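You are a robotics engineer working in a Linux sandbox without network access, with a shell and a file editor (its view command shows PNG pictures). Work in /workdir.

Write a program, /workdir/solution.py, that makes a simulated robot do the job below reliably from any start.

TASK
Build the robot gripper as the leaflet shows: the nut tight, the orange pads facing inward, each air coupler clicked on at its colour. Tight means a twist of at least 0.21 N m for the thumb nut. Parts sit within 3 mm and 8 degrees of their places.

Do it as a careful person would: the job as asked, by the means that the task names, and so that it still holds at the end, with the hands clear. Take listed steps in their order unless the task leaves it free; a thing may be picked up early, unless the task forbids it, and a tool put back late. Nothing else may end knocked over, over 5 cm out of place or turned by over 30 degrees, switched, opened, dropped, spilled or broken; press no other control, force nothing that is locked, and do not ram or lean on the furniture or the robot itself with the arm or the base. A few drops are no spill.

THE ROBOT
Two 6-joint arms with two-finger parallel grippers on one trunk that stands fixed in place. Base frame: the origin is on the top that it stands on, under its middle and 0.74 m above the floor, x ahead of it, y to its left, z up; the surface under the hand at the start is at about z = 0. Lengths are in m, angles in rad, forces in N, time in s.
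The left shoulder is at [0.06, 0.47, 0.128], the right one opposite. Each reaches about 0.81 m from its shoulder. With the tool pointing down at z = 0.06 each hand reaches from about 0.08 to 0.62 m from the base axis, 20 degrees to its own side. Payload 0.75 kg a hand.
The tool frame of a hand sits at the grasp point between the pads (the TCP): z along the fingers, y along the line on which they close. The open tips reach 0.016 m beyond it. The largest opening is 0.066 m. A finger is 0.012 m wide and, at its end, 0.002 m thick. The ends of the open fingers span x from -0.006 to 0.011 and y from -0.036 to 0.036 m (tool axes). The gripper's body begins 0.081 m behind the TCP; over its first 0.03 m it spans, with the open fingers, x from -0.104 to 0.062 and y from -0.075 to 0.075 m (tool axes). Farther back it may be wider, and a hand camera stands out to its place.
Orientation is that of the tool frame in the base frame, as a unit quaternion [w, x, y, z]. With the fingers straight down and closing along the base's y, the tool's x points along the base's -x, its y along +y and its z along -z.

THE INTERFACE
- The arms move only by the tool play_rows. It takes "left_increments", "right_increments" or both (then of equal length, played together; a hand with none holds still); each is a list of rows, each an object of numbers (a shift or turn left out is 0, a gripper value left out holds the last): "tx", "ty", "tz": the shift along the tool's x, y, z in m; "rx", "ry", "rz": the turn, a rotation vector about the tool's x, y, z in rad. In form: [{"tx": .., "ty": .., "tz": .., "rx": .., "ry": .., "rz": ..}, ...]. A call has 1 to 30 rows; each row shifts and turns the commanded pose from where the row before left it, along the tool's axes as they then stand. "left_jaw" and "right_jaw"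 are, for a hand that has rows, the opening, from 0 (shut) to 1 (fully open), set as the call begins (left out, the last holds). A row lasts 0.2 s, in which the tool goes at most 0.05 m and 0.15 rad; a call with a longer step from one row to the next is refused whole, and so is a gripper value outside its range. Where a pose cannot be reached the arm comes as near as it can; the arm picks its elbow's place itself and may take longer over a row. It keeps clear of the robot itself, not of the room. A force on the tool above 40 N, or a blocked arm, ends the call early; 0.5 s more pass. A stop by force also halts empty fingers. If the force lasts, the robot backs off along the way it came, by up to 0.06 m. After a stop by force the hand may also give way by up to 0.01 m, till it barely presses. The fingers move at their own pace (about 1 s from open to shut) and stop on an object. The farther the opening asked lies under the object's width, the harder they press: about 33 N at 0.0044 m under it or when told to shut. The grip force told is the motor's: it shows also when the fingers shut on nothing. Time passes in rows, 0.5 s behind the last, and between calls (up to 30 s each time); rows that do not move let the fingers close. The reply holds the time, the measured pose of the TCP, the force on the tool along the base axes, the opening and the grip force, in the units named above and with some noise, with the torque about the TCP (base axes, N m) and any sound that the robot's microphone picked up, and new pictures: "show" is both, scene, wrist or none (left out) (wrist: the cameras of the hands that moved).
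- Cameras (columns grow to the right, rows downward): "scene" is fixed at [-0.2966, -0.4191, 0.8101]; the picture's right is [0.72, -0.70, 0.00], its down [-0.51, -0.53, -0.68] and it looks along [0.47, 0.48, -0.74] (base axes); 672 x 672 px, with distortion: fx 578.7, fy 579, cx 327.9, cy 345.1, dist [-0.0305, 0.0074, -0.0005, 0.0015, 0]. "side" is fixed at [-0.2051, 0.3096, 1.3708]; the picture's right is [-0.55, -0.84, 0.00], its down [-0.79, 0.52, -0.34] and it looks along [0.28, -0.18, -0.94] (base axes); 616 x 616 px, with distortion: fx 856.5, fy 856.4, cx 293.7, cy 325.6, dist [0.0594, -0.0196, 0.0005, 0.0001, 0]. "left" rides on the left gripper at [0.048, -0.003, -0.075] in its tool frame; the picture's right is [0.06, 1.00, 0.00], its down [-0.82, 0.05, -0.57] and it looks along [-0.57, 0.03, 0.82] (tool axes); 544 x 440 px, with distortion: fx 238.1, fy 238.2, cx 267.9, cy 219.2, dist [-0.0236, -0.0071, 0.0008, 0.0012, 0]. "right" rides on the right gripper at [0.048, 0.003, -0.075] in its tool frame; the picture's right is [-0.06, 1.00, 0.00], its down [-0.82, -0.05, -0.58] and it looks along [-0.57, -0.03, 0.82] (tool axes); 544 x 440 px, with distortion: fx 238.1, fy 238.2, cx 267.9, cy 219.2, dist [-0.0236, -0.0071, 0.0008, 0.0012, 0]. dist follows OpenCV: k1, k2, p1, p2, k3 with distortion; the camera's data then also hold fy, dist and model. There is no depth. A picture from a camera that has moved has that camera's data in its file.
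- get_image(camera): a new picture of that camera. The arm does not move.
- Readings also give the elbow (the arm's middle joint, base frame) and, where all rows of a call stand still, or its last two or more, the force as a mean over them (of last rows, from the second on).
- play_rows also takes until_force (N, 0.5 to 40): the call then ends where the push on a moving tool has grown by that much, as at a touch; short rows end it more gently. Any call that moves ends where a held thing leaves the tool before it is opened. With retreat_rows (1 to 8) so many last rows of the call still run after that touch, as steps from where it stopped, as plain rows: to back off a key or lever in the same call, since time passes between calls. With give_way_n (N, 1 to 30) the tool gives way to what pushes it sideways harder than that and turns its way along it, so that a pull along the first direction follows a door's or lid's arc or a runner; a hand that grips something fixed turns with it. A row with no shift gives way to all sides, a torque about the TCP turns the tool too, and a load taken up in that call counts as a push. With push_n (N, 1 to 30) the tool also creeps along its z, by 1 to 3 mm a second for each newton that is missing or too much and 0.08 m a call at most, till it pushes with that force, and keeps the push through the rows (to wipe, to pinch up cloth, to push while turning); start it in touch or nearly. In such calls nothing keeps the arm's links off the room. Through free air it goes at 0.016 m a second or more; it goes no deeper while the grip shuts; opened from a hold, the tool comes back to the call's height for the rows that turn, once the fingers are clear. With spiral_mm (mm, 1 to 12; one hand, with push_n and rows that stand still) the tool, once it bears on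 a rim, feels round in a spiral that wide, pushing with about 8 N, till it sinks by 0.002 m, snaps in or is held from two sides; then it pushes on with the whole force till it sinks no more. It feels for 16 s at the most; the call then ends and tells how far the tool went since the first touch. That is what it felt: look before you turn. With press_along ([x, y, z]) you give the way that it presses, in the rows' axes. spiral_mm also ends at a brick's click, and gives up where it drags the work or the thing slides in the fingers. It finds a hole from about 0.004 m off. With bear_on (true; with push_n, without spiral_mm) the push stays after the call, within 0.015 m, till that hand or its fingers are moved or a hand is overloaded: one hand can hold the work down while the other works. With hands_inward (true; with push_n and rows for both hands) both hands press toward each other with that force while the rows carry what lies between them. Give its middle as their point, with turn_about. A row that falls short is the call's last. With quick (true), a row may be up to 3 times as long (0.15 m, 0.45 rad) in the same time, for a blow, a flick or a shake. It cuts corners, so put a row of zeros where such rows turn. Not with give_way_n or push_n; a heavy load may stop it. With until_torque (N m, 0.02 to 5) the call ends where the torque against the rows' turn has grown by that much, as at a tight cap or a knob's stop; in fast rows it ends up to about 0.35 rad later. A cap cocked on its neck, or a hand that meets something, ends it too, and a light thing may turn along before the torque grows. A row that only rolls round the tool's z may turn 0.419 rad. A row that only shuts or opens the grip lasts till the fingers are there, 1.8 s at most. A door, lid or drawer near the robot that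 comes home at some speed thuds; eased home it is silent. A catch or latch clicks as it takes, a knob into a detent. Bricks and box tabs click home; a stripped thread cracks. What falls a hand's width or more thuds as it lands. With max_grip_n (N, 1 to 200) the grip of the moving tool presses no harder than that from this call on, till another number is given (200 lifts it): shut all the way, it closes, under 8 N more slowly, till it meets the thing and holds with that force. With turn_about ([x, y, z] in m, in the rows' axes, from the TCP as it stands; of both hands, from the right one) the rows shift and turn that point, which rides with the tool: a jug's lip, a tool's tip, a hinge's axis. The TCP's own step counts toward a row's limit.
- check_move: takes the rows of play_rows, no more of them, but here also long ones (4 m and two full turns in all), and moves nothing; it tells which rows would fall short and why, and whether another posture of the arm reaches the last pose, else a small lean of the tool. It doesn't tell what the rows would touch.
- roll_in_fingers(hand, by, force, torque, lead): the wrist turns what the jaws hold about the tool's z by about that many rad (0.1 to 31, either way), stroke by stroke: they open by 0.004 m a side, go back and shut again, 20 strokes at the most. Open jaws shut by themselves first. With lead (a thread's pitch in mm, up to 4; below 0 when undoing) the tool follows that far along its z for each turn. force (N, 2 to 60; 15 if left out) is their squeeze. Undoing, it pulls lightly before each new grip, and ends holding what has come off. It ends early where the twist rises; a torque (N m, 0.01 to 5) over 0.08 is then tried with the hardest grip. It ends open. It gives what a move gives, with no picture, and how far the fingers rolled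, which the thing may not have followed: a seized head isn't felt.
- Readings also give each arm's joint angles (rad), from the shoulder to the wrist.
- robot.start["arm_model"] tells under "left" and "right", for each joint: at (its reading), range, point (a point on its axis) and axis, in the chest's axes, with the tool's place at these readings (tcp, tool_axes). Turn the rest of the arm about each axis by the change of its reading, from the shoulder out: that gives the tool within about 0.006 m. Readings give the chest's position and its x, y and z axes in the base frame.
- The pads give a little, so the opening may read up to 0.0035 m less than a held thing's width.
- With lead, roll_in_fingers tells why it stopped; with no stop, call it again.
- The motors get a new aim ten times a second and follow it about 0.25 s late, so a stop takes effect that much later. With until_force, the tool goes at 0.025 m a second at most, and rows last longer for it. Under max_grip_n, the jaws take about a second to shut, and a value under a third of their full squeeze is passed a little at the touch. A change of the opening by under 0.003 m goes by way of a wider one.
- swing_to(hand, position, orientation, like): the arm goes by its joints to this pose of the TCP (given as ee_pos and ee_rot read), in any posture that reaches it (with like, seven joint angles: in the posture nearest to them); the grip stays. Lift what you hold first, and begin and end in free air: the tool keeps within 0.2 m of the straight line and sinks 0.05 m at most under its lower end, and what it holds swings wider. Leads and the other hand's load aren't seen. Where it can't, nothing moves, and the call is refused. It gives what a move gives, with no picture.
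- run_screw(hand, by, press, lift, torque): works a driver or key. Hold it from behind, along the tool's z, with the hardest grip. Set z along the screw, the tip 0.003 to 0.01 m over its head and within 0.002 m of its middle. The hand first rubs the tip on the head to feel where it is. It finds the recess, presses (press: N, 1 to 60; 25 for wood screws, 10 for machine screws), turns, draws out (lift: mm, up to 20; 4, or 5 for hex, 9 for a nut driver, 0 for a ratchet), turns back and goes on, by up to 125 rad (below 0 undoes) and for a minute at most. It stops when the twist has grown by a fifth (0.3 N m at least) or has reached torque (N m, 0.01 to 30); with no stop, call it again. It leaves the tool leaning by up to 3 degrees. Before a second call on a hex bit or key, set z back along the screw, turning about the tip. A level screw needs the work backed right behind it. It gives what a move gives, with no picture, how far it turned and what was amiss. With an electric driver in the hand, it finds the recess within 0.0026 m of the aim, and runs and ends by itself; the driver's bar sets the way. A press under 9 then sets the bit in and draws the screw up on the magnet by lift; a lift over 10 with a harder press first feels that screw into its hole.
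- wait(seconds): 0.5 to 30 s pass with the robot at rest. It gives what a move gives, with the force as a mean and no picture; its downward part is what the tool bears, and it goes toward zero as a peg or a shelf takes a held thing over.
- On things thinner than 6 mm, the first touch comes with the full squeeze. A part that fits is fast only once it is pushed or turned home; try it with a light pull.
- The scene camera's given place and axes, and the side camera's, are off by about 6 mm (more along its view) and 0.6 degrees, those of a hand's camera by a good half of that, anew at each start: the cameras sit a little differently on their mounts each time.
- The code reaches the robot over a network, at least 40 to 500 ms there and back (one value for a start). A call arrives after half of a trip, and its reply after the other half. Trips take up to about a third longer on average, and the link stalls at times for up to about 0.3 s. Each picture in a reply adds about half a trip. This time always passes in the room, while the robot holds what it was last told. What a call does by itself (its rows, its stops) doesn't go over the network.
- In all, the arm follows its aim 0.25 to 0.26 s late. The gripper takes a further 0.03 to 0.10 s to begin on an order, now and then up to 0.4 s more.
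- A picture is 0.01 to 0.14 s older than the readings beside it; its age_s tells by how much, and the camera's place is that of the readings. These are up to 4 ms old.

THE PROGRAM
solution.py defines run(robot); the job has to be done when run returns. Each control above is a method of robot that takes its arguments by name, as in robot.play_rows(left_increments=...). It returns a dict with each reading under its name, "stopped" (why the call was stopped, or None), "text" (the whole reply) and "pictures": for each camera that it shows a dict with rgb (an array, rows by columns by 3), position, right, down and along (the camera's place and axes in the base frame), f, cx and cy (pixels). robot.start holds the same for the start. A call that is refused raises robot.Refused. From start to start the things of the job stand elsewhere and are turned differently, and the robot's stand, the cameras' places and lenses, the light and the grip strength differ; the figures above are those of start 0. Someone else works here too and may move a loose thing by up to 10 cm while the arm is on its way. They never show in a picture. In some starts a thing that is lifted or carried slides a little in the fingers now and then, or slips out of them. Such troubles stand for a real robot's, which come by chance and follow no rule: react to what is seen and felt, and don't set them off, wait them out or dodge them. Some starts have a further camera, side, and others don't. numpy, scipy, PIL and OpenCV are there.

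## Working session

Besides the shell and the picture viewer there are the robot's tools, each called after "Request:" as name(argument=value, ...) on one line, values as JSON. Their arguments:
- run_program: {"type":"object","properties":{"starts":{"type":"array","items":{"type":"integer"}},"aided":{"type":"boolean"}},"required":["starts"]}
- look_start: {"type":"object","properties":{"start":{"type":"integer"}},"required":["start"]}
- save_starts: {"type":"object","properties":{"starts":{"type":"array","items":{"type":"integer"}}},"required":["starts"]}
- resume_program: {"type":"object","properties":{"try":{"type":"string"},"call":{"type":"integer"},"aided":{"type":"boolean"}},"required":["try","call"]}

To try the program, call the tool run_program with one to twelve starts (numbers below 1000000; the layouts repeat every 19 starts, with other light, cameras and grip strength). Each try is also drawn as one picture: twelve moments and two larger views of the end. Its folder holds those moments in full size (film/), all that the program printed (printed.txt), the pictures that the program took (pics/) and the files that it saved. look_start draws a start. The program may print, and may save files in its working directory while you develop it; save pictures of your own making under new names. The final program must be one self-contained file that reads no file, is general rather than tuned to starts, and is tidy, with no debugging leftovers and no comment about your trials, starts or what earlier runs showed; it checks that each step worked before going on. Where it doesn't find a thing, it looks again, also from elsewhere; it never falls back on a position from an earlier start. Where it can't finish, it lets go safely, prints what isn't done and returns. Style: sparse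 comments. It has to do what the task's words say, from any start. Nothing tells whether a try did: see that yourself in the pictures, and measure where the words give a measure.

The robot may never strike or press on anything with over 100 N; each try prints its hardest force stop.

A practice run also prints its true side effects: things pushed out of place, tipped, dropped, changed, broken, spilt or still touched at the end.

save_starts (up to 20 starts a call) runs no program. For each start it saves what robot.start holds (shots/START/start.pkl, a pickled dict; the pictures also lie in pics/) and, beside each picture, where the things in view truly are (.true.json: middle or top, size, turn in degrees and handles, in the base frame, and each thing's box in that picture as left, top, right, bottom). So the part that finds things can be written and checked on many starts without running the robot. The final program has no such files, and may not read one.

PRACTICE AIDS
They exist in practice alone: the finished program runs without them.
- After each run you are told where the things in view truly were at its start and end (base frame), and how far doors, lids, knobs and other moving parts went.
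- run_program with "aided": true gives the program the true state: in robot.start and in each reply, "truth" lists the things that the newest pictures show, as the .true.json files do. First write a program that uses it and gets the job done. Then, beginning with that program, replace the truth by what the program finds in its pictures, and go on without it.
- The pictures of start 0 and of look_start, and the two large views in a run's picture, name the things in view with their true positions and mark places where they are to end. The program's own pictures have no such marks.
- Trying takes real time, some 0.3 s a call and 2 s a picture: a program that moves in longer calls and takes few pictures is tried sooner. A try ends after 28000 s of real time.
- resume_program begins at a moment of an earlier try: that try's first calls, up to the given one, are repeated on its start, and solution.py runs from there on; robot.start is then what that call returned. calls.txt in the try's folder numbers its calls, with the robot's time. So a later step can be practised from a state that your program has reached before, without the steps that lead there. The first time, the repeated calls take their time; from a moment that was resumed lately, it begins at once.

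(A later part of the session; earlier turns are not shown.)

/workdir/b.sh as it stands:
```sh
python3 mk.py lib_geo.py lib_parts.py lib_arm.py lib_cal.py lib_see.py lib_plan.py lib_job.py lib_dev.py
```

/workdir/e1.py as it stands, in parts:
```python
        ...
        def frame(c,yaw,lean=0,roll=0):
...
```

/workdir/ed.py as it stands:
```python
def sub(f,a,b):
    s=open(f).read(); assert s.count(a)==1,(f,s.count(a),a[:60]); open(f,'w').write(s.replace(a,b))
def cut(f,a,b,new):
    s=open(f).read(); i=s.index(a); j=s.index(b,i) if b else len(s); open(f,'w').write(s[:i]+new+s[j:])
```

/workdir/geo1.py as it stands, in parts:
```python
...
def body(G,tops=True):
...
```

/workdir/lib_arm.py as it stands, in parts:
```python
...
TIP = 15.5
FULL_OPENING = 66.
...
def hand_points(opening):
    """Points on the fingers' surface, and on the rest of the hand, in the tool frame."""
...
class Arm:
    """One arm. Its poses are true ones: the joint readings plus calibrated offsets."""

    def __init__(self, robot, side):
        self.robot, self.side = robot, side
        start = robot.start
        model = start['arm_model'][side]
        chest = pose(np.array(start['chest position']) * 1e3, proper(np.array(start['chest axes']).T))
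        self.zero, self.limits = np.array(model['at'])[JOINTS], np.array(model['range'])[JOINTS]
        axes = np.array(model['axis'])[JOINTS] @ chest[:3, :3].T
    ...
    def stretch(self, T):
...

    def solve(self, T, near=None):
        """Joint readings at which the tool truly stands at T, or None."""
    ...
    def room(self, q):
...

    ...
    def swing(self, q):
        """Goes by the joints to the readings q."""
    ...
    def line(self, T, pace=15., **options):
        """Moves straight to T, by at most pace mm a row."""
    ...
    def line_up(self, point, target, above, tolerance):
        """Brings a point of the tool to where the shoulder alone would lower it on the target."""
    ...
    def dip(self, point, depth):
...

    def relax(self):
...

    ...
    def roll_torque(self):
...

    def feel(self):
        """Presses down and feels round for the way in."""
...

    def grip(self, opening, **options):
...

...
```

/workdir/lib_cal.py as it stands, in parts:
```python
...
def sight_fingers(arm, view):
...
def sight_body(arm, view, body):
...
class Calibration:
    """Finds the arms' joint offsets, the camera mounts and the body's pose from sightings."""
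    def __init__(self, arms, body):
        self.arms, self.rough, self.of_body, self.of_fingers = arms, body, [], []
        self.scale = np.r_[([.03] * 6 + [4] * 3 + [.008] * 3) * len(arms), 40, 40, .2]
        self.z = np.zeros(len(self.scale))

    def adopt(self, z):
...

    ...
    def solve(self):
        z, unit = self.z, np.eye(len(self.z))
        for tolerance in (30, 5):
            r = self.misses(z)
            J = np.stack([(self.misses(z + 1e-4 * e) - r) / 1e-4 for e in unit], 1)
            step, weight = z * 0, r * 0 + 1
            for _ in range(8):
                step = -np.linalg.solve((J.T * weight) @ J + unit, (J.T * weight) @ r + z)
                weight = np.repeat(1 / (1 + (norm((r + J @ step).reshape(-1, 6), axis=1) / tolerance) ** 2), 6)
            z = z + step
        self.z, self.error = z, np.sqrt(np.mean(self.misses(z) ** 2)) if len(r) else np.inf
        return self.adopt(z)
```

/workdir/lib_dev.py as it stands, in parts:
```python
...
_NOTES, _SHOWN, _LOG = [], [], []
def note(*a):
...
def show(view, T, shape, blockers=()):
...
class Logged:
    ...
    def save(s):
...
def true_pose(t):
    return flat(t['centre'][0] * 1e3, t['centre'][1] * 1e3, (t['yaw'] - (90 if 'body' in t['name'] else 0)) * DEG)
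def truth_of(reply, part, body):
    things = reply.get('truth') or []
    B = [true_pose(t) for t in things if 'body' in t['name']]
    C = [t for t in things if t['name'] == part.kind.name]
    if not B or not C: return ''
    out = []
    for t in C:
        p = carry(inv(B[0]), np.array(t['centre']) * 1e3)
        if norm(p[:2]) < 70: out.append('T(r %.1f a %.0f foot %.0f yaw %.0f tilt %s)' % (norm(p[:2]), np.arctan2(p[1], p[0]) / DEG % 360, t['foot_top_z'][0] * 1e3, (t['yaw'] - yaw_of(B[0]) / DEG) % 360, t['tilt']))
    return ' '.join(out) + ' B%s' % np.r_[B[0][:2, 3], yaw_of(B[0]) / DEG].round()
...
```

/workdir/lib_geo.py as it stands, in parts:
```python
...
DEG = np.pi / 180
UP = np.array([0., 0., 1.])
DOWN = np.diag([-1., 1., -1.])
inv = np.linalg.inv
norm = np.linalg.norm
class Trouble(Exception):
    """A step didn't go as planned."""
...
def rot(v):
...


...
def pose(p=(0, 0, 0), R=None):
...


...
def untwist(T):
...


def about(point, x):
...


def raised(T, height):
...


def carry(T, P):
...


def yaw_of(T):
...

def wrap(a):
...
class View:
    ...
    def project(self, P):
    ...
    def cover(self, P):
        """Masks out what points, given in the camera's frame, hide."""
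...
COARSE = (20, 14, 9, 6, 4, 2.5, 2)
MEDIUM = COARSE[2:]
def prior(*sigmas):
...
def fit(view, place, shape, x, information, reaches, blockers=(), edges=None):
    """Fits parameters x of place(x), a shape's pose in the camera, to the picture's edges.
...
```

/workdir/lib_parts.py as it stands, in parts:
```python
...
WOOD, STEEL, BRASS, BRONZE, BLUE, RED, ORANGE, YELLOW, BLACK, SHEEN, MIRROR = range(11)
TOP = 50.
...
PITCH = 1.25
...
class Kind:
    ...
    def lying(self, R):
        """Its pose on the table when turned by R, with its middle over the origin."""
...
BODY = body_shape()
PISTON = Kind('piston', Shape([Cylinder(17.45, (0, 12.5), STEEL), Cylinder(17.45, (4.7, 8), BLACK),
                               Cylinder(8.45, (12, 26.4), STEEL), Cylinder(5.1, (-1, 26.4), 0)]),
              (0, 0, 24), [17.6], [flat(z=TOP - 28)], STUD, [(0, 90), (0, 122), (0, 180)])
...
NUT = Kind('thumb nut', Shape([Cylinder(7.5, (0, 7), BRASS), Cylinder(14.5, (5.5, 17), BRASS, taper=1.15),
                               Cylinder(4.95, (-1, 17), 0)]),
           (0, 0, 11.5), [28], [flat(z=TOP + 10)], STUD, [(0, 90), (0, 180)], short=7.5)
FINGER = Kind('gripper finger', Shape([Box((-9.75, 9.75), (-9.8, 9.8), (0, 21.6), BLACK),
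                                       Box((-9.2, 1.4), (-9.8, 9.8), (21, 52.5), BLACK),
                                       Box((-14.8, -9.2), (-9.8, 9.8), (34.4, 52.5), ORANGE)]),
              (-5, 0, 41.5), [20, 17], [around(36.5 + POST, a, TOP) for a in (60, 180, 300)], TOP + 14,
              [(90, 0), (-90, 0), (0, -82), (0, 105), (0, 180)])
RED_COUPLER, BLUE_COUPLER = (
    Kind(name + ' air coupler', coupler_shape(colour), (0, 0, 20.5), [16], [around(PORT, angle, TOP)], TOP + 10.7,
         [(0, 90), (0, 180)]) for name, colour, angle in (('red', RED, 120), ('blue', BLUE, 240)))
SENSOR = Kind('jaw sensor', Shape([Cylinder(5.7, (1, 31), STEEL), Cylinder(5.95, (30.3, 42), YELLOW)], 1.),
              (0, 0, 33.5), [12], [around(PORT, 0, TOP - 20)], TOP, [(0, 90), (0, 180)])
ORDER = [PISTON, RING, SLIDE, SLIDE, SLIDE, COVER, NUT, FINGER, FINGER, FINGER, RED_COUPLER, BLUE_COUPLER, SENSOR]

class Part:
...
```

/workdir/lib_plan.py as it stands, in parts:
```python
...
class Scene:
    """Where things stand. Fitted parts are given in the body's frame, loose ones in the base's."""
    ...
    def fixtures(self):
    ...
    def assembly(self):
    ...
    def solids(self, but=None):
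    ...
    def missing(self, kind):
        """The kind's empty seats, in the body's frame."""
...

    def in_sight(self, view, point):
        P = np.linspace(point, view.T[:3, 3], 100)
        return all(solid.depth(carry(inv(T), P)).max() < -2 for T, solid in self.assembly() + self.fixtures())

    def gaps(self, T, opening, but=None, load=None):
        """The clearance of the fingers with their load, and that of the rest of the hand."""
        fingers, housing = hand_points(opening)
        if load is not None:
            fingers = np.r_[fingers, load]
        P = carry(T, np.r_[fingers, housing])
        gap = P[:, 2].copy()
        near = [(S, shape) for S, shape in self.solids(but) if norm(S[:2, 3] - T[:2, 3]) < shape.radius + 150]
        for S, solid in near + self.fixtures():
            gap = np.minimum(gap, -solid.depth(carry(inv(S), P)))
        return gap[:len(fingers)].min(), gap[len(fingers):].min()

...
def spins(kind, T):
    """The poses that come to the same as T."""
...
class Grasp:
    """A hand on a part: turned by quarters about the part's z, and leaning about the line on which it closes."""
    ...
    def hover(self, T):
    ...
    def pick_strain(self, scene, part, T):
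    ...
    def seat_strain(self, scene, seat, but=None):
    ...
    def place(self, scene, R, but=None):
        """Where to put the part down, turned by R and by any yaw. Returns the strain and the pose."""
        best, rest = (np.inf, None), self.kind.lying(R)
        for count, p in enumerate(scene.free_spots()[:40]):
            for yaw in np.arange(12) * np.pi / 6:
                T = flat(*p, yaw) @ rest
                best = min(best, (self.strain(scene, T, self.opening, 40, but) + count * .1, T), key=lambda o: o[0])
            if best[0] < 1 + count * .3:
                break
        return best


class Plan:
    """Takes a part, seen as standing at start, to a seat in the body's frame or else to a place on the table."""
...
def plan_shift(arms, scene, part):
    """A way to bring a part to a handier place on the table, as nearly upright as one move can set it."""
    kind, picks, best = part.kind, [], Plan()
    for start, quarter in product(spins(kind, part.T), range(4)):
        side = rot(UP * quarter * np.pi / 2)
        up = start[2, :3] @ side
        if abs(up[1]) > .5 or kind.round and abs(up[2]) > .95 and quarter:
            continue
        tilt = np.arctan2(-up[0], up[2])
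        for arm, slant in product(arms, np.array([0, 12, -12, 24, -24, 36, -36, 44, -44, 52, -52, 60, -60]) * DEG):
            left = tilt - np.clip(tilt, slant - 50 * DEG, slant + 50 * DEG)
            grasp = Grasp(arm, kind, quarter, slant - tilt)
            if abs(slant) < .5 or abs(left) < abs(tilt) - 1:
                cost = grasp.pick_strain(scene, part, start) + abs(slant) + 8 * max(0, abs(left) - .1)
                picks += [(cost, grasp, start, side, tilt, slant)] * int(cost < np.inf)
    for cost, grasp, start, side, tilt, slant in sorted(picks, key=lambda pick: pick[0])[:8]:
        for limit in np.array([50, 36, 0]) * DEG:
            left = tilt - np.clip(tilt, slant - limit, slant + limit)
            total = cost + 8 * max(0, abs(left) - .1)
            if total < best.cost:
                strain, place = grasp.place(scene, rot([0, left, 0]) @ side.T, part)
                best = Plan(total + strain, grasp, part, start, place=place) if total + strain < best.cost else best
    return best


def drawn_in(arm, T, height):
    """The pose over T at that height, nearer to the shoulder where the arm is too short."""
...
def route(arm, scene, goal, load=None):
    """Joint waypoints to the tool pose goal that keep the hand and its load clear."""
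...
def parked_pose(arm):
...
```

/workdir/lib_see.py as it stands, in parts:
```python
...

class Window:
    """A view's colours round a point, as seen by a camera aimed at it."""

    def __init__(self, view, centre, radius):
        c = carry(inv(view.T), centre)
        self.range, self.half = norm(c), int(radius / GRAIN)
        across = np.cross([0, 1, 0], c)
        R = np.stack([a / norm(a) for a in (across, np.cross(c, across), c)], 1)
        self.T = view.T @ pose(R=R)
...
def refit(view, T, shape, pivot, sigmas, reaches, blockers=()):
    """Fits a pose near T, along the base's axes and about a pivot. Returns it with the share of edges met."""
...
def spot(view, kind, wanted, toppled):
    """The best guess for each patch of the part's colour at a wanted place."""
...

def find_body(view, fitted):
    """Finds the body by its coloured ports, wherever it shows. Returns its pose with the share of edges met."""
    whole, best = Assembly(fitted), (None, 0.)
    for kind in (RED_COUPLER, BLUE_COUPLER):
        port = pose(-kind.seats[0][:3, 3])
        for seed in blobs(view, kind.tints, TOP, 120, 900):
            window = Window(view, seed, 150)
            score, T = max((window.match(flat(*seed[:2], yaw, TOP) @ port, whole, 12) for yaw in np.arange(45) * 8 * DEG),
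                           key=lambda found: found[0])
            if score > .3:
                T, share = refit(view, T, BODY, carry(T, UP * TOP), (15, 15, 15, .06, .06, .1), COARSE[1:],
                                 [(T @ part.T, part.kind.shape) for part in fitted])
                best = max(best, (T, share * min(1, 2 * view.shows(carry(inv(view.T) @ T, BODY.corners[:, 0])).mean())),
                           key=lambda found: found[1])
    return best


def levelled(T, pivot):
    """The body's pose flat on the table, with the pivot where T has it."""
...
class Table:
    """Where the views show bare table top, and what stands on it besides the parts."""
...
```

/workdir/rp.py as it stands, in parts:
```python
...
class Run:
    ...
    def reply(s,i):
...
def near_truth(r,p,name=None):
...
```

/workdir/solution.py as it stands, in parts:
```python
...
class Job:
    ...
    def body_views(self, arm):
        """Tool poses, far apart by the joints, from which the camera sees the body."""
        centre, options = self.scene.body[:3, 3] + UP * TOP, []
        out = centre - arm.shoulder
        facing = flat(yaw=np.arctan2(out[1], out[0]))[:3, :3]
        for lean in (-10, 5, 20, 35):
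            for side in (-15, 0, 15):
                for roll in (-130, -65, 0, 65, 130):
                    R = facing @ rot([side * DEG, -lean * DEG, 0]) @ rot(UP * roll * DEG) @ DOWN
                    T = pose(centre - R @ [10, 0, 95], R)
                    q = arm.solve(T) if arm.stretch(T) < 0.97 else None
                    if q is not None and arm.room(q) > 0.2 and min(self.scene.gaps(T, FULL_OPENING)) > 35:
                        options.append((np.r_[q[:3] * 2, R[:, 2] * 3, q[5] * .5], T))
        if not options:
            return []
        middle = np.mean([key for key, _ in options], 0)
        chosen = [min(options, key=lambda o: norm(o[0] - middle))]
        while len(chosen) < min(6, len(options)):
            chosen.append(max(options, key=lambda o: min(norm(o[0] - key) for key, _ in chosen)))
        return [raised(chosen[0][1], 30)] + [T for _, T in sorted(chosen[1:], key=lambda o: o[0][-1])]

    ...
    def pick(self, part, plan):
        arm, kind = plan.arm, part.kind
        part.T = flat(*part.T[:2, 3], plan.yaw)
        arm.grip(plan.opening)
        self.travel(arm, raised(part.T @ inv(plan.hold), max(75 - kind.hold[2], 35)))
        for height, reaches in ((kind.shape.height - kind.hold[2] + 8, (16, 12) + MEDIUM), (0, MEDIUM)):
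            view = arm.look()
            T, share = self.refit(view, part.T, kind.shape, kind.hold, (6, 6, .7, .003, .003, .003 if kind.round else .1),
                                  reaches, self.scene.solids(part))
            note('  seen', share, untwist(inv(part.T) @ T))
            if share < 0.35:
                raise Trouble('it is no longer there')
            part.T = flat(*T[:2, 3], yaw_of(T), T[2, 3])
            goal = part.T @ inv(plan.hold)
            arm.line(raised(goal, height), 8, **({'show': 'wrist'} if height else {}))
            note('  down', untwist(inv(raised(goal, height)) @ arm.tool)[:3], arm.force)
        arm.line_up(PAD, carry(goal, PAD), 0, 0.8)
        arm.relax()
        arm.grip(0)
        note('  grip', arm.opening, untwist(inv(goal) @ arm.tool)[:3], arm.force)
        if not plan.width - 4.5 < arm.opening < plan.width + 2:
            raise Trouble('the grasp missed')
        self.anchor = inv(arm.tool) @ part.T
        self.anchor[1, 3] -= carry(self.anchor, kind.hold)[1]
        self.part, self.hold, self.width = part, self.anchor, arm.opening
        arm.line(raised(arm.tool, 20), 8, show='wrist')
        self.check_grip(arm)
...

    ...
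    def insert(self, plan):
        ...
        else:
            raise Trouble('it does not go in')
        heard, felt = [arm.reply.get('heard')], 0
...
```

```bash
cd /workdir && python3 - <<'E'
from ed import *
p='lib_plan.py'
sub(p,"""        best, rest = (np.inf, None), self.kind.lying(R)
""","""        best, rest = (np.inf, None), self.kind.lying(R)
        if carry(rest @ inv(self.hold), hand_points(self.opening)[1])[:, 2].min() < 4:
            return best
""")
sub(p,"np.array([50, 36, 0]) * DEG","np.array([54, 46, 38, 0]) * DEG")
E
cat > lib_job.py <<'E'
from lib_plan import *
PAD = np.array([2., 0, TIP - 4])
# Where each hand looks from: x, y on its own side, and its forward lean in degrees.
LOOKOUTS = ((120, 310, 0), (110, 130, 0), (240, 130, 0), (370, 130, 0), (370, 130, 25), (370, 340, 25), (370, 340, 0),
            (240, 340, 0))


class Load:
    """A part in the fingers. Its hold is its pose in the tool frame."""

    def __init__(self, grasp, T):
        self.grasp, self.arm, self.kind, self.width = grasp, grasp.arm, grasp.kind, grasp.arm.opening
        off = untwist(pose(-PAD) @ inv(self.arm.tool) @ T @ inv(grasp.hold) @ pose(PAD))
        self.hold = self.anchor = about(PAD, off * [1, 0, 1, 0, 1, 0]) @ grasp.hold
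        self.first = None

    def held(self):
        return self.arm.opening > self.width - 4

    def sight(self, view, start, sigmas, reaches):
        into = inv(self.arm.mount)
        x, _, share = fit(view, lambda v: into @ about(PAD, v) @ self.anchor, self.kind.shape, start, prior(*sigmas),
                          reaches)
        return share, about(PAD, x) @ self.anchor

    def watch(self, view):
        """Follows the part if it has slid, and masks it out of the view."""
        def pixels(T):
            return view.project(carry(inv(self.arm.mount) @ T, self.kind.shape.corners[:, 0]))

        share, self.hold = self.sight(view, np.zeros(6), (1.2, .4, 1, .005, .012, .01), MEDIUM[1:])
        self.first = self.first or (share, self.hold)
        moved = norm(pixels(self.hold) - pixels(self.first[1]), axis=1).mean()
        note('  held', share, 'px', moved, true_hold(self), self.arm.opening)
        if moved > 1.5 or share < .7 * self.first[0]:
            slid = max((self.sight(view, [0, 0, dz, 0, ry, 0], (1.5, .4, 2.5, .005, .08, .01), MEDIUM)
                        for dz, ry in ((0, 0), (3, 0), (0, .12), (0, -.12))), key=lambda found: found[0])
            note('  slid?', slid[0], (untwist(pose(-PAD) @ slid[1] @ inv(self.anchor) @ pose(PAD)) * [1, 1, 1, 57.3, 57.3, 57.3]))
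            if slid[0] > share + .05:
                self.first, self.anchor, self.hold = slid, slid[1], slid[1]
        show(view, inv(self.arm.mount) @ self.hold, self.kind.shape)
        view.cover(carry(inv(self.arm.mount) @ self.hold, self.kind.shape.skin))


class Job:
    def __init__(self, robot):
        self.arms = [Arm(robot, side) for side in ('left', 'right')]
        self.scene = Scene(self.arms)
        self.active = self.load = None
        self.turned, self.tight = 0., False

    def check_grip(self):
        if self.load and not self.load.held():
            raise Trouble('it slipped out of the fingers')

    def travel(self, arm, goal):
        if self.active not in (None, arm):
            self.park(self.active)
        self.active = arm
        load = self.load and carry(self.load.hold, self.load.kind.shape.corners[::12, 0])
        for q in route(arm, self.scene, goal, load):
            if np.abs(q - arm.q).max() > 0.01 or not arm.synced:
                arm.swing(q)
                self.check_grip()

    def park(self, arm):
        self.travel(arm, parked_pose(arm))
        self.active = None

    def look(self):
        view = self.active.look()
        self.check_grip()
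        if self.load:
            self.load.watch(view)
        return view

    def look_from(self, arm, T):
        """The view from a tool pose, or None if the hand can't get there."""
        T = drawn_in(arm, T, 0)
        try:
            if min(self.scene.gaps(T, FULL_OPENING)) > 15:
                self.travel(arm, T)
                return arm.look()
        except Trouble as trouble:
            note('no view', T[:3, 3], trouble)
            pass
        return None

    def look_around(self, turn):
        """Each hand's pictures of its side of the table, with its camera turned outward by so many quarters."""
        pictures = []
        for arm in self.arms[::-1] if self.active is self.arms[1] else self.arms:
            arm.grip(FULL_OPENING)
            side = np.sign(arm.shoulder[1])
            for x, y, lean in LOOKOUTS:
                R = rot([0, -lean * DEG, 0]) @ rot(UP * side * turn * np.pi / 2) @ DOWN
                if self.look_from(arm, pose((x, y * side, 240), R)):
                    pictures.append((arm, arm.reply))
                    note('SURVEY', arm.side)
        return pictures

    def locate_body(self, views):
        T, share = max((find_body(view, self.scene.fitted) for view in views), key=lambda found: found[1])
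        note('BODY', share, T is not None and np.r_[T[:3, 3], yaw_of(T) / DEG])
        if share < .45:
            raise Trouble('the body is not in sight')
        self.scene.body = levelled(T, UP * TOP)

    def take_stock(self, views, kept=(), near=None):
        """Lists the loose parts from the views, or those near a point, along with the ones to be kept."""
        scene = self.scene
        for toppled in (False, True):
            found = [part for view in views for kind in dict.fromkeys(ORDER) if scene.missing(kind)
                     for part in spot(view, kind, lambda seed: (near is None or norm(seed - near) < 70)
                                      and scene.in_sight(view, seed), toppled) if part.score > 1.1]
            scene.loose = []
            for part in sorted(found, key=lambda part: -part.score) + list(kept):
                if (sum(other.kind is part.kind for other in scene.loose) < len(scene.missing(part.kind))
                        and all(norm(part.middle - other.middle) > 14 for other in scene.loose)):
                    scene.loose.append(part)
            if sum(part.score > 1.45 for part in scene.loose) == len(ORDER) - len(scene.fitted):
                break
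        note('STOCK', len(views), toppled, stock(self, near))

    def survey(self, turn):
        views = [arm.view(reply) for arm, reply in self.look_around(turn)]
        self.locate_body(views)
        self.take_stock(views)

    def body_views(self, arm):
        """Tool poses, far apart by the joints, from which the camera sees the body."""
        centre, options = self.scene.body[:3, 3] + UP * TOP, []
        out = centre - arm.shoulder
        facing = rot(UP * np.arctan2(out[1], out[0]))
        for lean, side, roll in product((-10, 5, 20, 35), (-15, 0, 15), (-130, -65, 0, 65, 130)):
            R = facing @ rot([side * DEG, -lean * DEG, 0]) @ rot(UP * roll * DEG) @ DOWN
            T = pose(centre - R @ [10, 0, 95], R)
            q = arm.solve(T) if arm.stretch(T) < 0.97 else None
            if q is not None and arm.room(q) > 0.2 and min(self.scene.gaps(T, FULL_OPENING)) > 35:
                options.append((np.r_[q[:3] * 2, R[:, 2] * 3, q[5] * .5], T))
        if not options:
            return []
        middle = np.mean([key for key, _ in options], 0)
        chosen = [min(options, key=lambda o: norm(o[0] - middle))]
        while len(chosen) < min(6, len(options)):
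            chosen.append(max(options, key=lambda o: min(norm(o[0] - key) for key, _ in chosen)))
        return [raised(chosen[0][1], 30)] + [T for _, T in sorted(chosen[1:], key=lambda o: o[0][-1])]

    def calibrate(self):
        scene, known = self.scene, Calibration(self.arms, self.scene.body)
        for arm in self.arms[::-1]:
            for i, T in enumerate(self.body_views(arm)):
                view = self.look_from(arm, T)
                if view:
                    known.of_fingers += sight_fingers(arm, view) if i < 3 else []
                    known.of_body += sight_body(arm, view, scene.body) or sight_body(arm, view, find_body(view, [])[0])
                    scene.body = known.solve() if known.of_body else scene.body
        note('CAL', repr(known.z.round(4).tolist()))
        note('calibrated', len(known.of_body), known.error, scene.body[:2, 3])
        if len(known.of_body) < 6 or known.error > 1.5:
            raise Trouble('the sightings of the body do not agree')

    def prepare(self):
        """Learns the table's layout and the arms' errors."""
        for arm in self.arms:
            self.park(arm)
        for turn in (0, -1, 0, 1):
            try:
                pictures = self.look_around(turn)
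                views = [arm.view(reply) for arm, reply in pictures]
                self.scene.table = self.scene.table or Table(views)
                self.locate_body(views)
                self.calibrate()
            except Trouble as trouble:
                note('TROUBLE preparing', trouble)
                continue
            views = [arm.view(reply) for arm, reply in pictures]
            self.scene.table = Table(views)
            return self.take_stock(views)
        raise Trouble('the body could not be made out')

    def choose(self, kind):
        parts = [part for part in self.scene.loose if part.kind is kind]
        if not parts:
            raise Trouble('it is not in sight')
        for planner, among in ((plan_fit, [part for part in parts if part.upright]), (plan_shift, parts)):
            plan = min((planner(self.arms, self.scene, part) for part in among), key=lambda plan: plan.cost, default=Plan())
            if plan.grasp:
                return plan
        raise Trouble('no hand can get at it')

    def pick(self, plan):
        scene, grasp, old = self.scene, plan.grasp, plan.part
        arm, kind = grasp.arm, grasp.kind
        arm.grip(grasp.opening)
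        self.travel(arm, raised(plan.start, grasp.hover(plan.start)) @ inv(grasp.hold))
        self.take_stock([arm.look()], [part for part in scene.loose if part is not old], old.middle)
        for part in scene.loose:
            T = min(spins(kind, part.T), key=lambda T: norm(T[:3, :3] - plan.start[:3, :3]))
            if part.kind is kind and norm(part.middle - old.middle) < 15 and norm(T[:3, :3] - plan.start[:3, :3]) < .5:
                break
        else:
            raise Trouble('it is no longer there')
        if grasp.pick_strain(scene, part, T) == np.inf:
            return False
        arm.line(raised(T, part.middle[2] * 2 + 12.5 - carry(T, kind.waist)[2]) @ inv(grasp.hold), 8, show='wrist')
        still = kind.round and abs(T[2, 2]) > .95
        S, share = refit(arm.look(), T, kind.shape, carry(T, kind.waist), (4, 4, .7, .003, .003, .003 if still else .1),
                         MEDIUM, scene.solids(part))
        note('  seen', part.score, part.middle - old.middle, share, untwist(inv(T) @ S))
        if share < 0.35:
            raise Trouble('it is no longer there')
        goal = S @ inv(grasp.hold)
        arm.line(goal, 8)
        arm.line_up(PAD, carry(goal, PAD), 0, 0.8)
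        arm.relax()
        arm.grip(0, show='wrist')
        note('  grip', arm.opening, untwist(inv(goal) @ arm.tool)[:3])
        if not grasp.width - 4.5 < arm.opening < grasp.width + 2:
            raise Trouble('the grasp missed')
        scene.loose.remove(part)
        self.load = Load(grasp, S)
        self.look()
        arm.line(raised(arm.tool, 20), 8, show='wrist')
        self.look()
        return True

    def set_down(self, T):
        load, arm = self.load, self.active
        self.travel(arm, raised(T, 40) @ inv(load.hold))
        self.look()
        tool = T @ inv(load.hold)
        arm.line(raised(tool, 6), 8)
        arm.line_up(PAD, carry(tool, PAD), 4, 1.5)
        arm.dip(PAD, 8)
        self.check_grip()
        arm.relax()
        self.load = None
        arm.grip(load.grasp.opening)
        arm.line(raised(tool, load.grasp.hover(T)), 8, show='wrist')
        self.take_stock([arm.look()], self.scene.loose, carry(T, load.kind.middle))

    def track_body(self, view, seat, reaches=MEDIUM):
        """Keeps the body's pose true to the view, above all at a seat. Returns how far that seat has moved."""
        scene, pivot = self.scene, np.r_[seat[:2, 3], TOP]
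        before = carry(scene.body, pivot)
        for search in (False, True):
            if search:
                self.locate_body([view])
            T, share = refit(view, scene.body, BODY, carry(scene.body, pivot), (3, 3, 1, .003, .003, .03), reaches,
                             scene.assembly()[1:])
            note('  body', share, carry(T, pivot) - before)
            if share > 0.5:
                scene.body = levelled(T, pivot)
                return norm(carry(scene.body, pivot) - before)
        raise Trouble('the body is not in sight')

    def over(self, seat, height):
        """The tool pose that has the load in line with the seat, its foot at that height."""
        return self.scene.body @ raised(seat, height - seat[2, 3]) @ inv(self.load.hold)

    def foot(self):
        return (self.active.tool @ self.load.hold)[2, 3]

    def enter(self, seat):
        """Brings the load over its seat and sets it a little way in."""
        arm, gate = self.active, self.load.kind.gate
        for _ in range(3):
            self.travel(arm, self.over(seat, self.scene.top() + 14))
            if self.track_body(self.look(), seat, COARSE[1:]) < 6:
                break
        if self.load.grasp.seat_strain(self.scene, seat) == np.inf:
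            raise Trouble('this hand cannot reach the seat')
        for attempt in range(3):
            for height in [gate + 15] * int(self.foot() > gate + 25) + [gate + 6]:
                arm.line(self.over(seat, height), 5, show='wrist')
                self.track_body(self.look(), seat)
            point = self.load.hold[:3, 3]
            arm.line_up(point, carry(self.over(seat, gate), point), 4, 0.35)
            note(' hover', error(self, seat))
            arm.dip(point, self.foot() - gate + 7)
            note(' dip', self.foot() - gate, error(self, seat))
            self.check_grip()
            if self.foot() > gate - 2.5 and attempt:
                arm.feel()
                note(' spiral', self.foot() - gate, error(self, seat))
            if self.foot() < gate - 2.5:
                return
            arm.line(self.over(seat, gate + 10), 4, show='wrist')
            self.track_body(self.look(), seat, COARSE[1:])
        raise Trouble('it does not go in')

    def push(self, seat):
        """Takes the load the rest of the way down. Returns whether it clicked."""
        arm, kind = self.active, self.load.kind
        floor, clicked, stalls = seat[2, 3] + kind.short, bool(arm.reply.get('heard')), 0
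        while self.foot() > floor + (1.5 if stalls == 0 else 4) and stalls < 3:
            if stalls:
                arm.feel()
                clicked |= bool(arm.reply.get('heard'))
                note(' spiral', error(self, seat))
            before = self.foot()
            arm.line(self.over(seat, max(before - 9, floor - 4)), 2.5, touching=True)
            clicked |= bool(arm.reply.get('heard'))
            note(' push', error(self, seat), arm.reply.get('heard'))
            self.check_grip()
            stalls += before - self.foot() < 1.5
        for depth in (7, 11, 15) if kind in COUPLERS else (7,) if kind is PISTON else ():
            if not clicked:
                arm.line(self.over(seat, floor - depth), 2, touching=True)
                clicked = bool(arm.reply.get('heard'))
                note(' more', error(self, seat), arm.reply.get('heard'))
        return clicked

    def clear_out(self, part):
        arm = self.active
        top = max(TOP, part.T[2, 3] + part.kind.short + part.kind.shape.height)
        arm.line(raised(arm.tool, top + 12 - carry(arm.tool, UP * TIP)[2]), 5)
        arm.grip(45, show='wrist')

    def inspect(self, part):
        """How far a fitted part stands above its seat; None if it doesn't show there."""
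        scene, view = self.scene, self.look()
        self.track_body(view, part.T)
        T = scene.body @ part.T
        others = [(S, shape) for S, shape in scene.assembly() if norm(S - T) > 1]
        S, share = max((refit(view, raised(T, h), part.kind.shape, T[:3, 3], (.6, .6, 4, .02, .02, .01), MEDIUM, others)
                        for h in (0, 7)), key=lambda found: found[1])
        note(' DONE', share, untwist(inv(T) @ S)[:3], truth_of(self.active.reply, part))
        return S[2, 3] - T[2, 3] if share > .3 else None

    def press(self, part, proud):
        """Presses a part home with the fingertips. Returns whether it clicked."""
        arm, kind = self.active, part.kind
        top = carry(self.scene.body @ part.T, np.r_[kind.waist[:2], kind.shape.height])
        tip = np.array([2., 0, TIP])
        arm.grip(max(0, kind.widths[0] - 7.5))
        arm.line_up(tip, top, proud + 5, .5)
        arm.dip(tip, proud + 5 + (14 if kind in COUPLERS else 8))
        clicked = bool(arm.reply.get('heard'))
        note(' press', carry(arm.tool, tip) - top, arm.reply.get('heard'))
        self.clear_out(part)
        return clicked

    def insert(self, seat):
        arm, load = self.active, self.load
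        kind, part = load.kind, Part(load.kind, seat)
        self.enter(seat)
        clicked = self.push(seat)
        arm.relax()
        self.load = None
        arm.grip(load.width + (3.5 if kind is PISTON else 6))
        self.scene.fitted.append(part)
        self.clear_out(part)
        for attempt in range(3):
            proud = self.inspect(part)
            if proud is None:
                break
            if proud < 3 + kind.short * (kind is NUT) and (clicked or kind not in COUPLERS):
                return
            if attempt < 2:
                clicked |= self.press(part, max(proud, 0))
        note('UNSURE', kind.name)

    def snug(self, idle):
        """Turns the nut on in small steps. Returns the greatest twist that it took."""
        arm, twists, start = self.active, [0.], self.active.tool[:2, 3]
        while len(twists) < 14 and arm.room(arm.q) > .06 and norm(arm.tool[:2, 3] - start) < 1.5:
            arm.roll(.035, .02)
            twists.append(arm.roll_torque() - idle)
            if np.mean(twists[-2:]) > .28:
                break
        note(' snug', np.array(twists), idle, arm.reply.get('heard'))
        return max(np.convolve(twists, [.5, .5]))

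    def tighten(self, nut):
        scene, pad, idle = self.scene, UP * (TIP - 4.5), [.04]
        options = [(Grasp(arm, NUT, 0, 0).seat_strain(scene, seat) - (arm is self.active) * .5, arm, seat)
                   for arm in self.arms for seat in spins(NUT, nut.T)[::3]]
        _, arm, seat = min(options, key=lambda option: option[0])
        arm.grip(38)
        self.travel(arm, scene.body @ raised(seat, NUT.short + 40) @ pose(NUT.waist, DOWN) @ pose(-pad))
        self.track_body(self.look(), seat, COARSE[1:])
        arm.line(scene.body @ raised(seat, NUT.short) @ pose(NUT.waist, DOWN) @ pose(-pad), 6)
        for _ in range(13):
            arm.roll(arm.q[5] - 2.85, .41, show='wrist')
            self.track_body(self.look(), seat)
            height = max(0, NUT.short - self.turned * PITCH / (2 * np.pi))
            arm.line_up(pad, carry(scene.body @ raised(seat, height), NUT.waist), 0, .4)
            arm.relax()
            arm.grip(0)
            if not NUT.widths[0] - 4.5 < arm.opening < NUT.widths[0] + 2:
                raise Trouble('the nut is not between the fingers')
            arm.dip(pad, 2)
            start = arm.q[5]
            arm.roll(5.5, .2, until_torque=.14)
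            self.turned += start - arm.q[5]
            note(' stroke', self.turned, arm.roll_torque(), arm.reply['stopped'] and arm.reply['stopped'][:50], arm.opening)
            if not arm.reply['stopped']:
                idle.append(arm.roll_torque())
            elif self.turned > 25:
                self.tight = self.snug(np.median(idle)) > .25
            arm.relax()
            arm.grip(38)
            if self.tight:
                break
        self.clear_out(nut)
        self.inspect(nut)
        if not self.tight:
            raise Trouble('the nut does not come tight')

    def recover(self):
        """Gets the hand up and free; what it still holds goes back on the table."""
        arm, load = self.active, self.load
        if arm is None:
            return
        if load:
            arm.grip(0)
        if not load or not load.held():
            self.load = None
            arm.grip(min(FULL_OPENING, arm.opening + 8))
        low = self.foot() if self.load else carry(arm.tool, UP * TIP)[2]
        if low < 70:
            arm.line(raised(arm.tool, min(45, 85 - low)), 6)
        if self.load:
            self.check_grip()
            strain, T = load.grasp.place(self.scene, np.eye(3))
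            if T is None:
                raise Trouble('there is no place to put it')
            self.set_down(T)

    def persist(self, step):
        """Tries a step until it reports being done, with a new look round after each trouble."""
        turns, fresh = [0, 0, -1, 1, 0, 2], True
        for _ in range(14):
            try:
                if not fresh:
                    self.recover()
                    self.survey(turns.pop(0))
                    fresh = True
                if step():
                    return
            except Trouble as trouble:
                note('TROUBLE', trouble, self.active and self.active.reply['stopped'])
                if not turns:
                    raise
                fresh = False
        raise Trouble('it keeps going wrong')

    def fit_one(self, kind):
        plan = self.choose(kind)
        note('PART', kind.name, plan.grasp.arm.side, plan.cost, plan.grasp.lean / DEG, plan.seat is None and plan.place[:3, 2:].T, plan.grasp.arm.reply['time_s'])
        if self.pick(plan):
            if plan.seat is None:
                self.set_down(plan.place)
            else:
                self.insert(plan.seat)
                return True
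        return False

    def work(self):
        self.prepare()
        for kind in ORDER:
            self.persist(lambda: self.fit_one(kind))
            if kind is NUT:
                self.persist(lambda: self.tighten(self.scene.fitted[-1]) or True)

    def finish(self):
        for _ in range(2):
            try:
                self.recover()
                break
            except Trouble:
                pass
        if self.active:
            self.park(self.active)
E
python3 - <<'E'
from ed import *
sub('lib_parts.py',"RED_COUPLER, BLUE_COUPLER = (\n","COUPLERS = [\n")
sub('lib_parts.py',"(('red', RED, 120), ('blue', BLUE, 240)))","(('red', RED, 120), ('blue', BLUE, 240))]")
sub('lib_parts.py',"FINGER, RED_COUPLER, BLUE_COUPLER, SENSOR]","FINGER, *COUPLERS, SENSOR]")
sub('lib_see.py',"(RED_COUPLER, BLUE_COUPLER)","COUPLERS")
sub('lib_cal.py',"        self.z = np.zeros(len(self.scale))\n","        self.z, self.error = np.zeros(len(self.scale)), np.inf\n")
sub('lib_cal.py'," if len(r) else np.inf","")
cut('lib_dev.py',"def truth_of(",None,'''def truth_of(reply, part):
    things = reply.get('truth') or []
    B = [true_pose(t) for t in things if 'body' in t['name']]
    C = [t for t in things if t['name'] == part.kind.name]
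    if not B or not C: return ''
    out = []
    for t in C:
        p = carry(inv(B[0]), np.array(t['centre']) * 1e3)
        if norm(p[:2] - part.T[:2, 3]) < 25: out.append('T(r %.1f a %.0f foot %.0f yaw %.0f tilt %s)' % (norm(p[:2]), np.arctan2(p[1], p[0]) / DEG % 360, t['foot_top_z'][0] * 1e3, (t['yaw'] - yaw_of(B[0]) / DEG) % 360, t['tilt']))
    return ' '.join(out) + ' B%s' % np.r_[B[0][:2, 3], yaw_of(B[0]) / DEG].round()
def true_hold(load):
    arm = load.arm
    C = [t for t in arm.reply.get('truth') or [] if t['name'] == load.kind.name]
    if not C: return ''
    t = min(C, key=lambda t: norm(np.array(t['centre']) * 1e3 - arm.tool[:3, 3]))
    c = np.array([-2.5 if load.kind is FINGER else 0, 0, load.kind.shape.height / 2])
    return '%s t%d' % ((carry(inv(arm.tool), np.array(t['centre']) * 1e3) - carry(load.hold, c)).round(1), t['tilt'])
def stock(job, near):
    return ' '.join('%s(%d,%d%s)%.2f' % (p.kind.name.split()[-1 if 'air' not in p.kind.name else 0], *p.middle[:2], '' if p.upright else ',t%d' % round(np.arccos(p.T[2, 2].clip(-1, 1)) / DEG), p.score) for p in job.scene.loose if near is None or norm(p.middle - near) < 70)
def error(job, seat):
    return '%s %s' % ((untwist(inv(seat) @ inv(job.scene.body) @ job.active.tool @ job.load.hold) * [1, 1, 1, 1 / DEG, 1 / DEG, 1 / DEG]).round(1), job.active.reply[job.active.side + '_contact_force'])
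def run(robot):
    robot = Logged(robot)
    try:
        job = Job(robot)
        try: job.work()
        except Trouble as t: note('GAVE UP', t); print('gave up', t)
        job.finish()
    except Exception:
        note(_tb.format_exc()); print(_tb.format_exc()[-600:])
    robot.save()
''')
E
echo 'python3 mk.py lib_geo.py lib_parts.py lib_arm.py lib_see.py lib_cal.py lib_plan.py lib_job.py lib_dev.py "$@"' > b.sh; sh b.sh
cat > t3.py <<'E'
from rp import *
import time
for run in sys.argv[1:]:
    R=Run(run); job=Job(R.robot); idx=[int(n.split()[0]) for n in R.notes if ' SURVEY ' in n]
    B=[true_pose(t) for t in R.L[0][2]['truth'] if 'body' in t['name']][0]
    t0=time.process_time()
    A={a.side:a for a in job.arms}
    views=[A[R.side(i)].view(R.reply(i)) for i in idx]
    job.scene.table=Table(views); t1=time.process_time()
    fs=[find_body(v,[]) for v in views]; t2=time.process_time()
    print(run,'uncal',' '.join('%.2f(%d,%d)'%(s,norm(carry(T,UP*TOP)[:2]-B[:2,3]),wrap(yaw_of(T)-yaw_of(B))/DEG) for T,s in sorted(fs,key=lambda f:-f[1]) if s>.25))
    Calibration(job.arms,np.eye(4)).adopt(R.z)
    views=[A[R.side(i)].view(R.reply(i)) for i in idx]; job.scene.table=Table(views); job.locate_body(views); t3=time.process_time()
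    job.take_stock(views); t4=time.process_time()
    err=[]
    for p in job.scene.loose:
        t=near_truth(R.L[0][2],p.middle,p.kind.name); err.append(norm(np.array(t['centre'][:2])*1e3-p.middle[:2]) if t else -1)
    print('   ',len(job.scene.loose),'minscore %.2f'%min(p.score for p in job.scene.loose),'up',all(p.upright for p in job.scene.loose),np.round(err).astype(int),_NOTES[-1].split()[3],'times %.0f %.0f %.0f'%(t1-t0,t2-t1,t4-t3),flush=True)
E
python3 t3.py 010_start0 010_start1 010_start2 010_start4 010_start5 010_start6 > o1.txt 2>&1 & python3 t3.py 010_start7 010_start8 010_start10 010_start11 010_start12 010_start15 > o2.txt 2>&1; wait; cat o1.txt o2.txt | cut -c1-220
```

```text
010_start0 uncal 0.79(29,-4) 0.72(25,-4) 0.65(1,2) 0.64(11,-4) 0.29(492,64) 0.28(358,-48) 0.27(382,-48) 0.26(348,-9)
Traceback (most recent call last):
  File "/workdir/t3.py", line 18, in <module>
    print('   ',len(job.scene.loose),'minscore %.2f'%min(p.score for p in job.scene.loose),'up',all(p.upright for p in job.scene.loose),np.round(err).astype(int),_NOTES[-1].split()[3],'times %.0f %.0f %.0f'%(t1-t0,t2-t1,
                                                                                                                                                                  ^^^^^^
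NameError: name '_NOTES' is not defined
010_start7 uncal 0.76(10,0) 0.74(9,0) 0.72(1,-3) 0.66(12,0) 0.55(442,6) 0.31(400,-125) 0.29(189,-134) 0.26(213,81)
Traceback (most recent call last):
  File "/workdir/t3.py", line 18, in <module>
    print('   ',len(job.scene.loose),'minscore %.2f'%min(p.score for p in job.scene.loose),'up',all(p.upright for p in job.scene.loose),np.round(err).astype(int),_NOTES[-1].split()[3],'times %.0f %.0f %.0f'%(t1-t0,t2-t1,
                                                                                                                                                                  ^^^^^^
NameError: name '_NOTES' is not defined
```

```bash
cd /workdir && python3 - <<'E'
from ed import *
sub('lib_see.py',"def find_body(view, fitted):","def find_body(view, fitted, fixtures):")
sub('lib_see.py',"""            window = Window(view, seed, 150)
""","""            if not in_sight(view, seed, fixtures):
                continue
            window = Window(view, seed, 150)
""")
sub('lib_see.py',"class Window:",'''def in_sight(view, point, solids):
    P = np.linspace(point, view.T[:3, 3], 100)
    return all(solid.depth(carry(inv(T), P)).max() < -2 for T, solid in solids)


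class Window:''')
cut('lib_plan.py',"    def in_sight(","    def gaps","")
sub('lib_job.py',"scene.in_sight(view, seed)","in_sight(view, seed, scene.assembly() + scene.fixtures())")
sub('lib_job.py',"T, share = max((find_body(view, self.scene.fitted) for view in views), key=lambda found: found[1])","T, share = max((find_body(view, self.scene.fitted, self.scene.fixtures()) for view in views),\n                       key=lambda found: found[1], default=(None, 0))")
sub('lib_job.py',"sight_body(arm, view, scene.body) or sight_body(arm, view, find_body(view, [])[0])","(sight_body(arm, view, scene.body)\n                                      or sight_body(arm, view, find_body(view, [], scene.fixtures())[0]))")
sub('t3.py',"_NOTES[-1]","rp._NOTES[-1]"); sub('t3.py',"import time","import time,rp"); sub('t3.py',"find_body(v,[])","find_body(v,[],job.scene.fixtures())")
E
sh b.sh; python3 t3.py 010_start0 010_start1 010_start2 010_start4 010_start5 010_start6 > o1.txt 2>&1 & python3 t3.py 010_start7 010_start8 010_start10 010_start11 010_start12 010_start15 > o2.txt 2>&1; wait; cat o1.txt o2.txt | cut -c1-220
```

```text
010_start0 uncal 0.79(29,-4) 0.72(25,-4) 0.65(1,2) 0.64(11,-4) 0.28(358,-48) 0.27(382,-48) 0.26(348,-9)
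    13 minscore 1.39 up True [ 5  7  6  5  9  9  3  8  6 11  7  6  9] True times 3 17 84
010_start1 uncal 0.79(4,1) 0.76(8,0) 0.75(5,0) 0.74(7,1) 0.70(8,0) 0.69(10,0) 0.64(5,1) 0.64(13,1) 0.27(246,-160) 0.26(252,-153) 0.26(206,42)
    13 minscore 1.48 up True [3 1 3 5 4 3 2 4 3 3 1 6 1] False times 3 20 7
010_start2 uncal 0.79(15,-2) 0.75(11,-1) 0.71(10,-2) 0.71(6,0) 0.52(6,-1) 0.31(357,71) 0.30(406,-26) 0.29(348,83)
    13 minscore 1.54 up True [3 3 1 3 2 1 2 0 2 1 2 3 2] False times 3 20 7
010_start4 uncal 0.88(0,3) 0.87(9,3) 0.82(11,3) 0.70(18,0) 0.56(16,0) 0.53(15,5) 0.34(336,151) 0.33(353,51) 0.31(364,54) 0.28(271,177) 0.27(239,-156) 0.26(263,169)
    13 minscore 1.59 up True [3 5 6 5 5 7 6 6 5 5 7 7 7] False times 3 19 7
010_start5 uncal 0.84(10,-1) 0.77(16,0) 0.75(16,-1) 0.72(9,2) 0.71(11,2) 0.49(8,0) 0.28(328,13) 0.28(342,-8) 0.27(335,-20)
    13 minscore 1.52 up True [6 8 6 8 6 1 1 1 3 1 8 3 3] False times 3 21 8
010_start6 uncal 0.76(15,1) 0.73(14,-1) 0.71(8,1) 0.70(17,1) 0.68(11,1) 0.57(15,-1) 0.30(190,23) 0.28(238,33) 0.28(252,23)
    13 minscore 1.58 up True [2 1 2 6 4 2 2 3 3 2 0 5 4] False times 3 21 7
010_start7 uncal 0.76(10,0) 0.74(9,0) 0.72(1,-3) 0.66(12,0) 0.29(189,-134) 0.26(213,81)
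    13 minscore 1.56 up True [3 3 3 2 2 3 4 4 3 4 4 5 3] False times 3 17 5
010_start8 uncal 0.84(4,0) 0.79(1,0) 0.74(1,0) 0.62(4,0) 0.62(11,1) 0.59(12,1) 0.37(357,-141) 0.28(335,99) 0.27(325,82)
    13 minscore 1.54 up True [2 8 4 1 0 1 2 2 3 3 5 1 4] False times 3 18 8
010_start10 uncal 0.79(7,-1) 0.78(11,-1) 0.72(6,-1) 0.69(8,-1) 0.58(4,-1) 0.57(8,-1) 0.57(13,-1) 0.46(6,-4) 0.29(308,53) 0.27(197,-15)
    13 minscore 1.47 up True [3 2 0 2 2 5 4 3 3 4 2 2 3] False times 3 25 7
010_start11 uncal 0.84(10,0) 0.76(8,0) 0.76(12,0) 0.75(2,0) 0.75(1,0) 0.31(353,-5) 0.30(386,-47) 0.28(366,-23) 0.26(316,-43) 0.26(366,-19)
    13 minscore 1.61 up True [4 6 4 5 3 3 6 7 6 5 7 4 8] False times 3 19 7
010_start12 uncal 0.87(20,-1) 0.80(18,-1) 0.69(15,-3) 0.68(20,-1) 0.59(22,-1) 0.52(15,-3) 0.51(24,-1) 0.32(181,-34) 0.32(178,-91) 0.31(306,-165)
    13 minscore 1.41 up True [2 4 5 3 4 2 4 3 4 4 3 4 7] True times 3 22 72
010_start15 uncal 0.80(4,-2) 0.78(22,0) 0.73(13,-2) 0.69(6,-2) 0.30(288,-31) 0.28(293,-152) 0.27(239,-140)
    13 minscore 1.56 up True [1 2 2 2 2 1 1 3 2 2 2 1 1] False times 3 18 8
```

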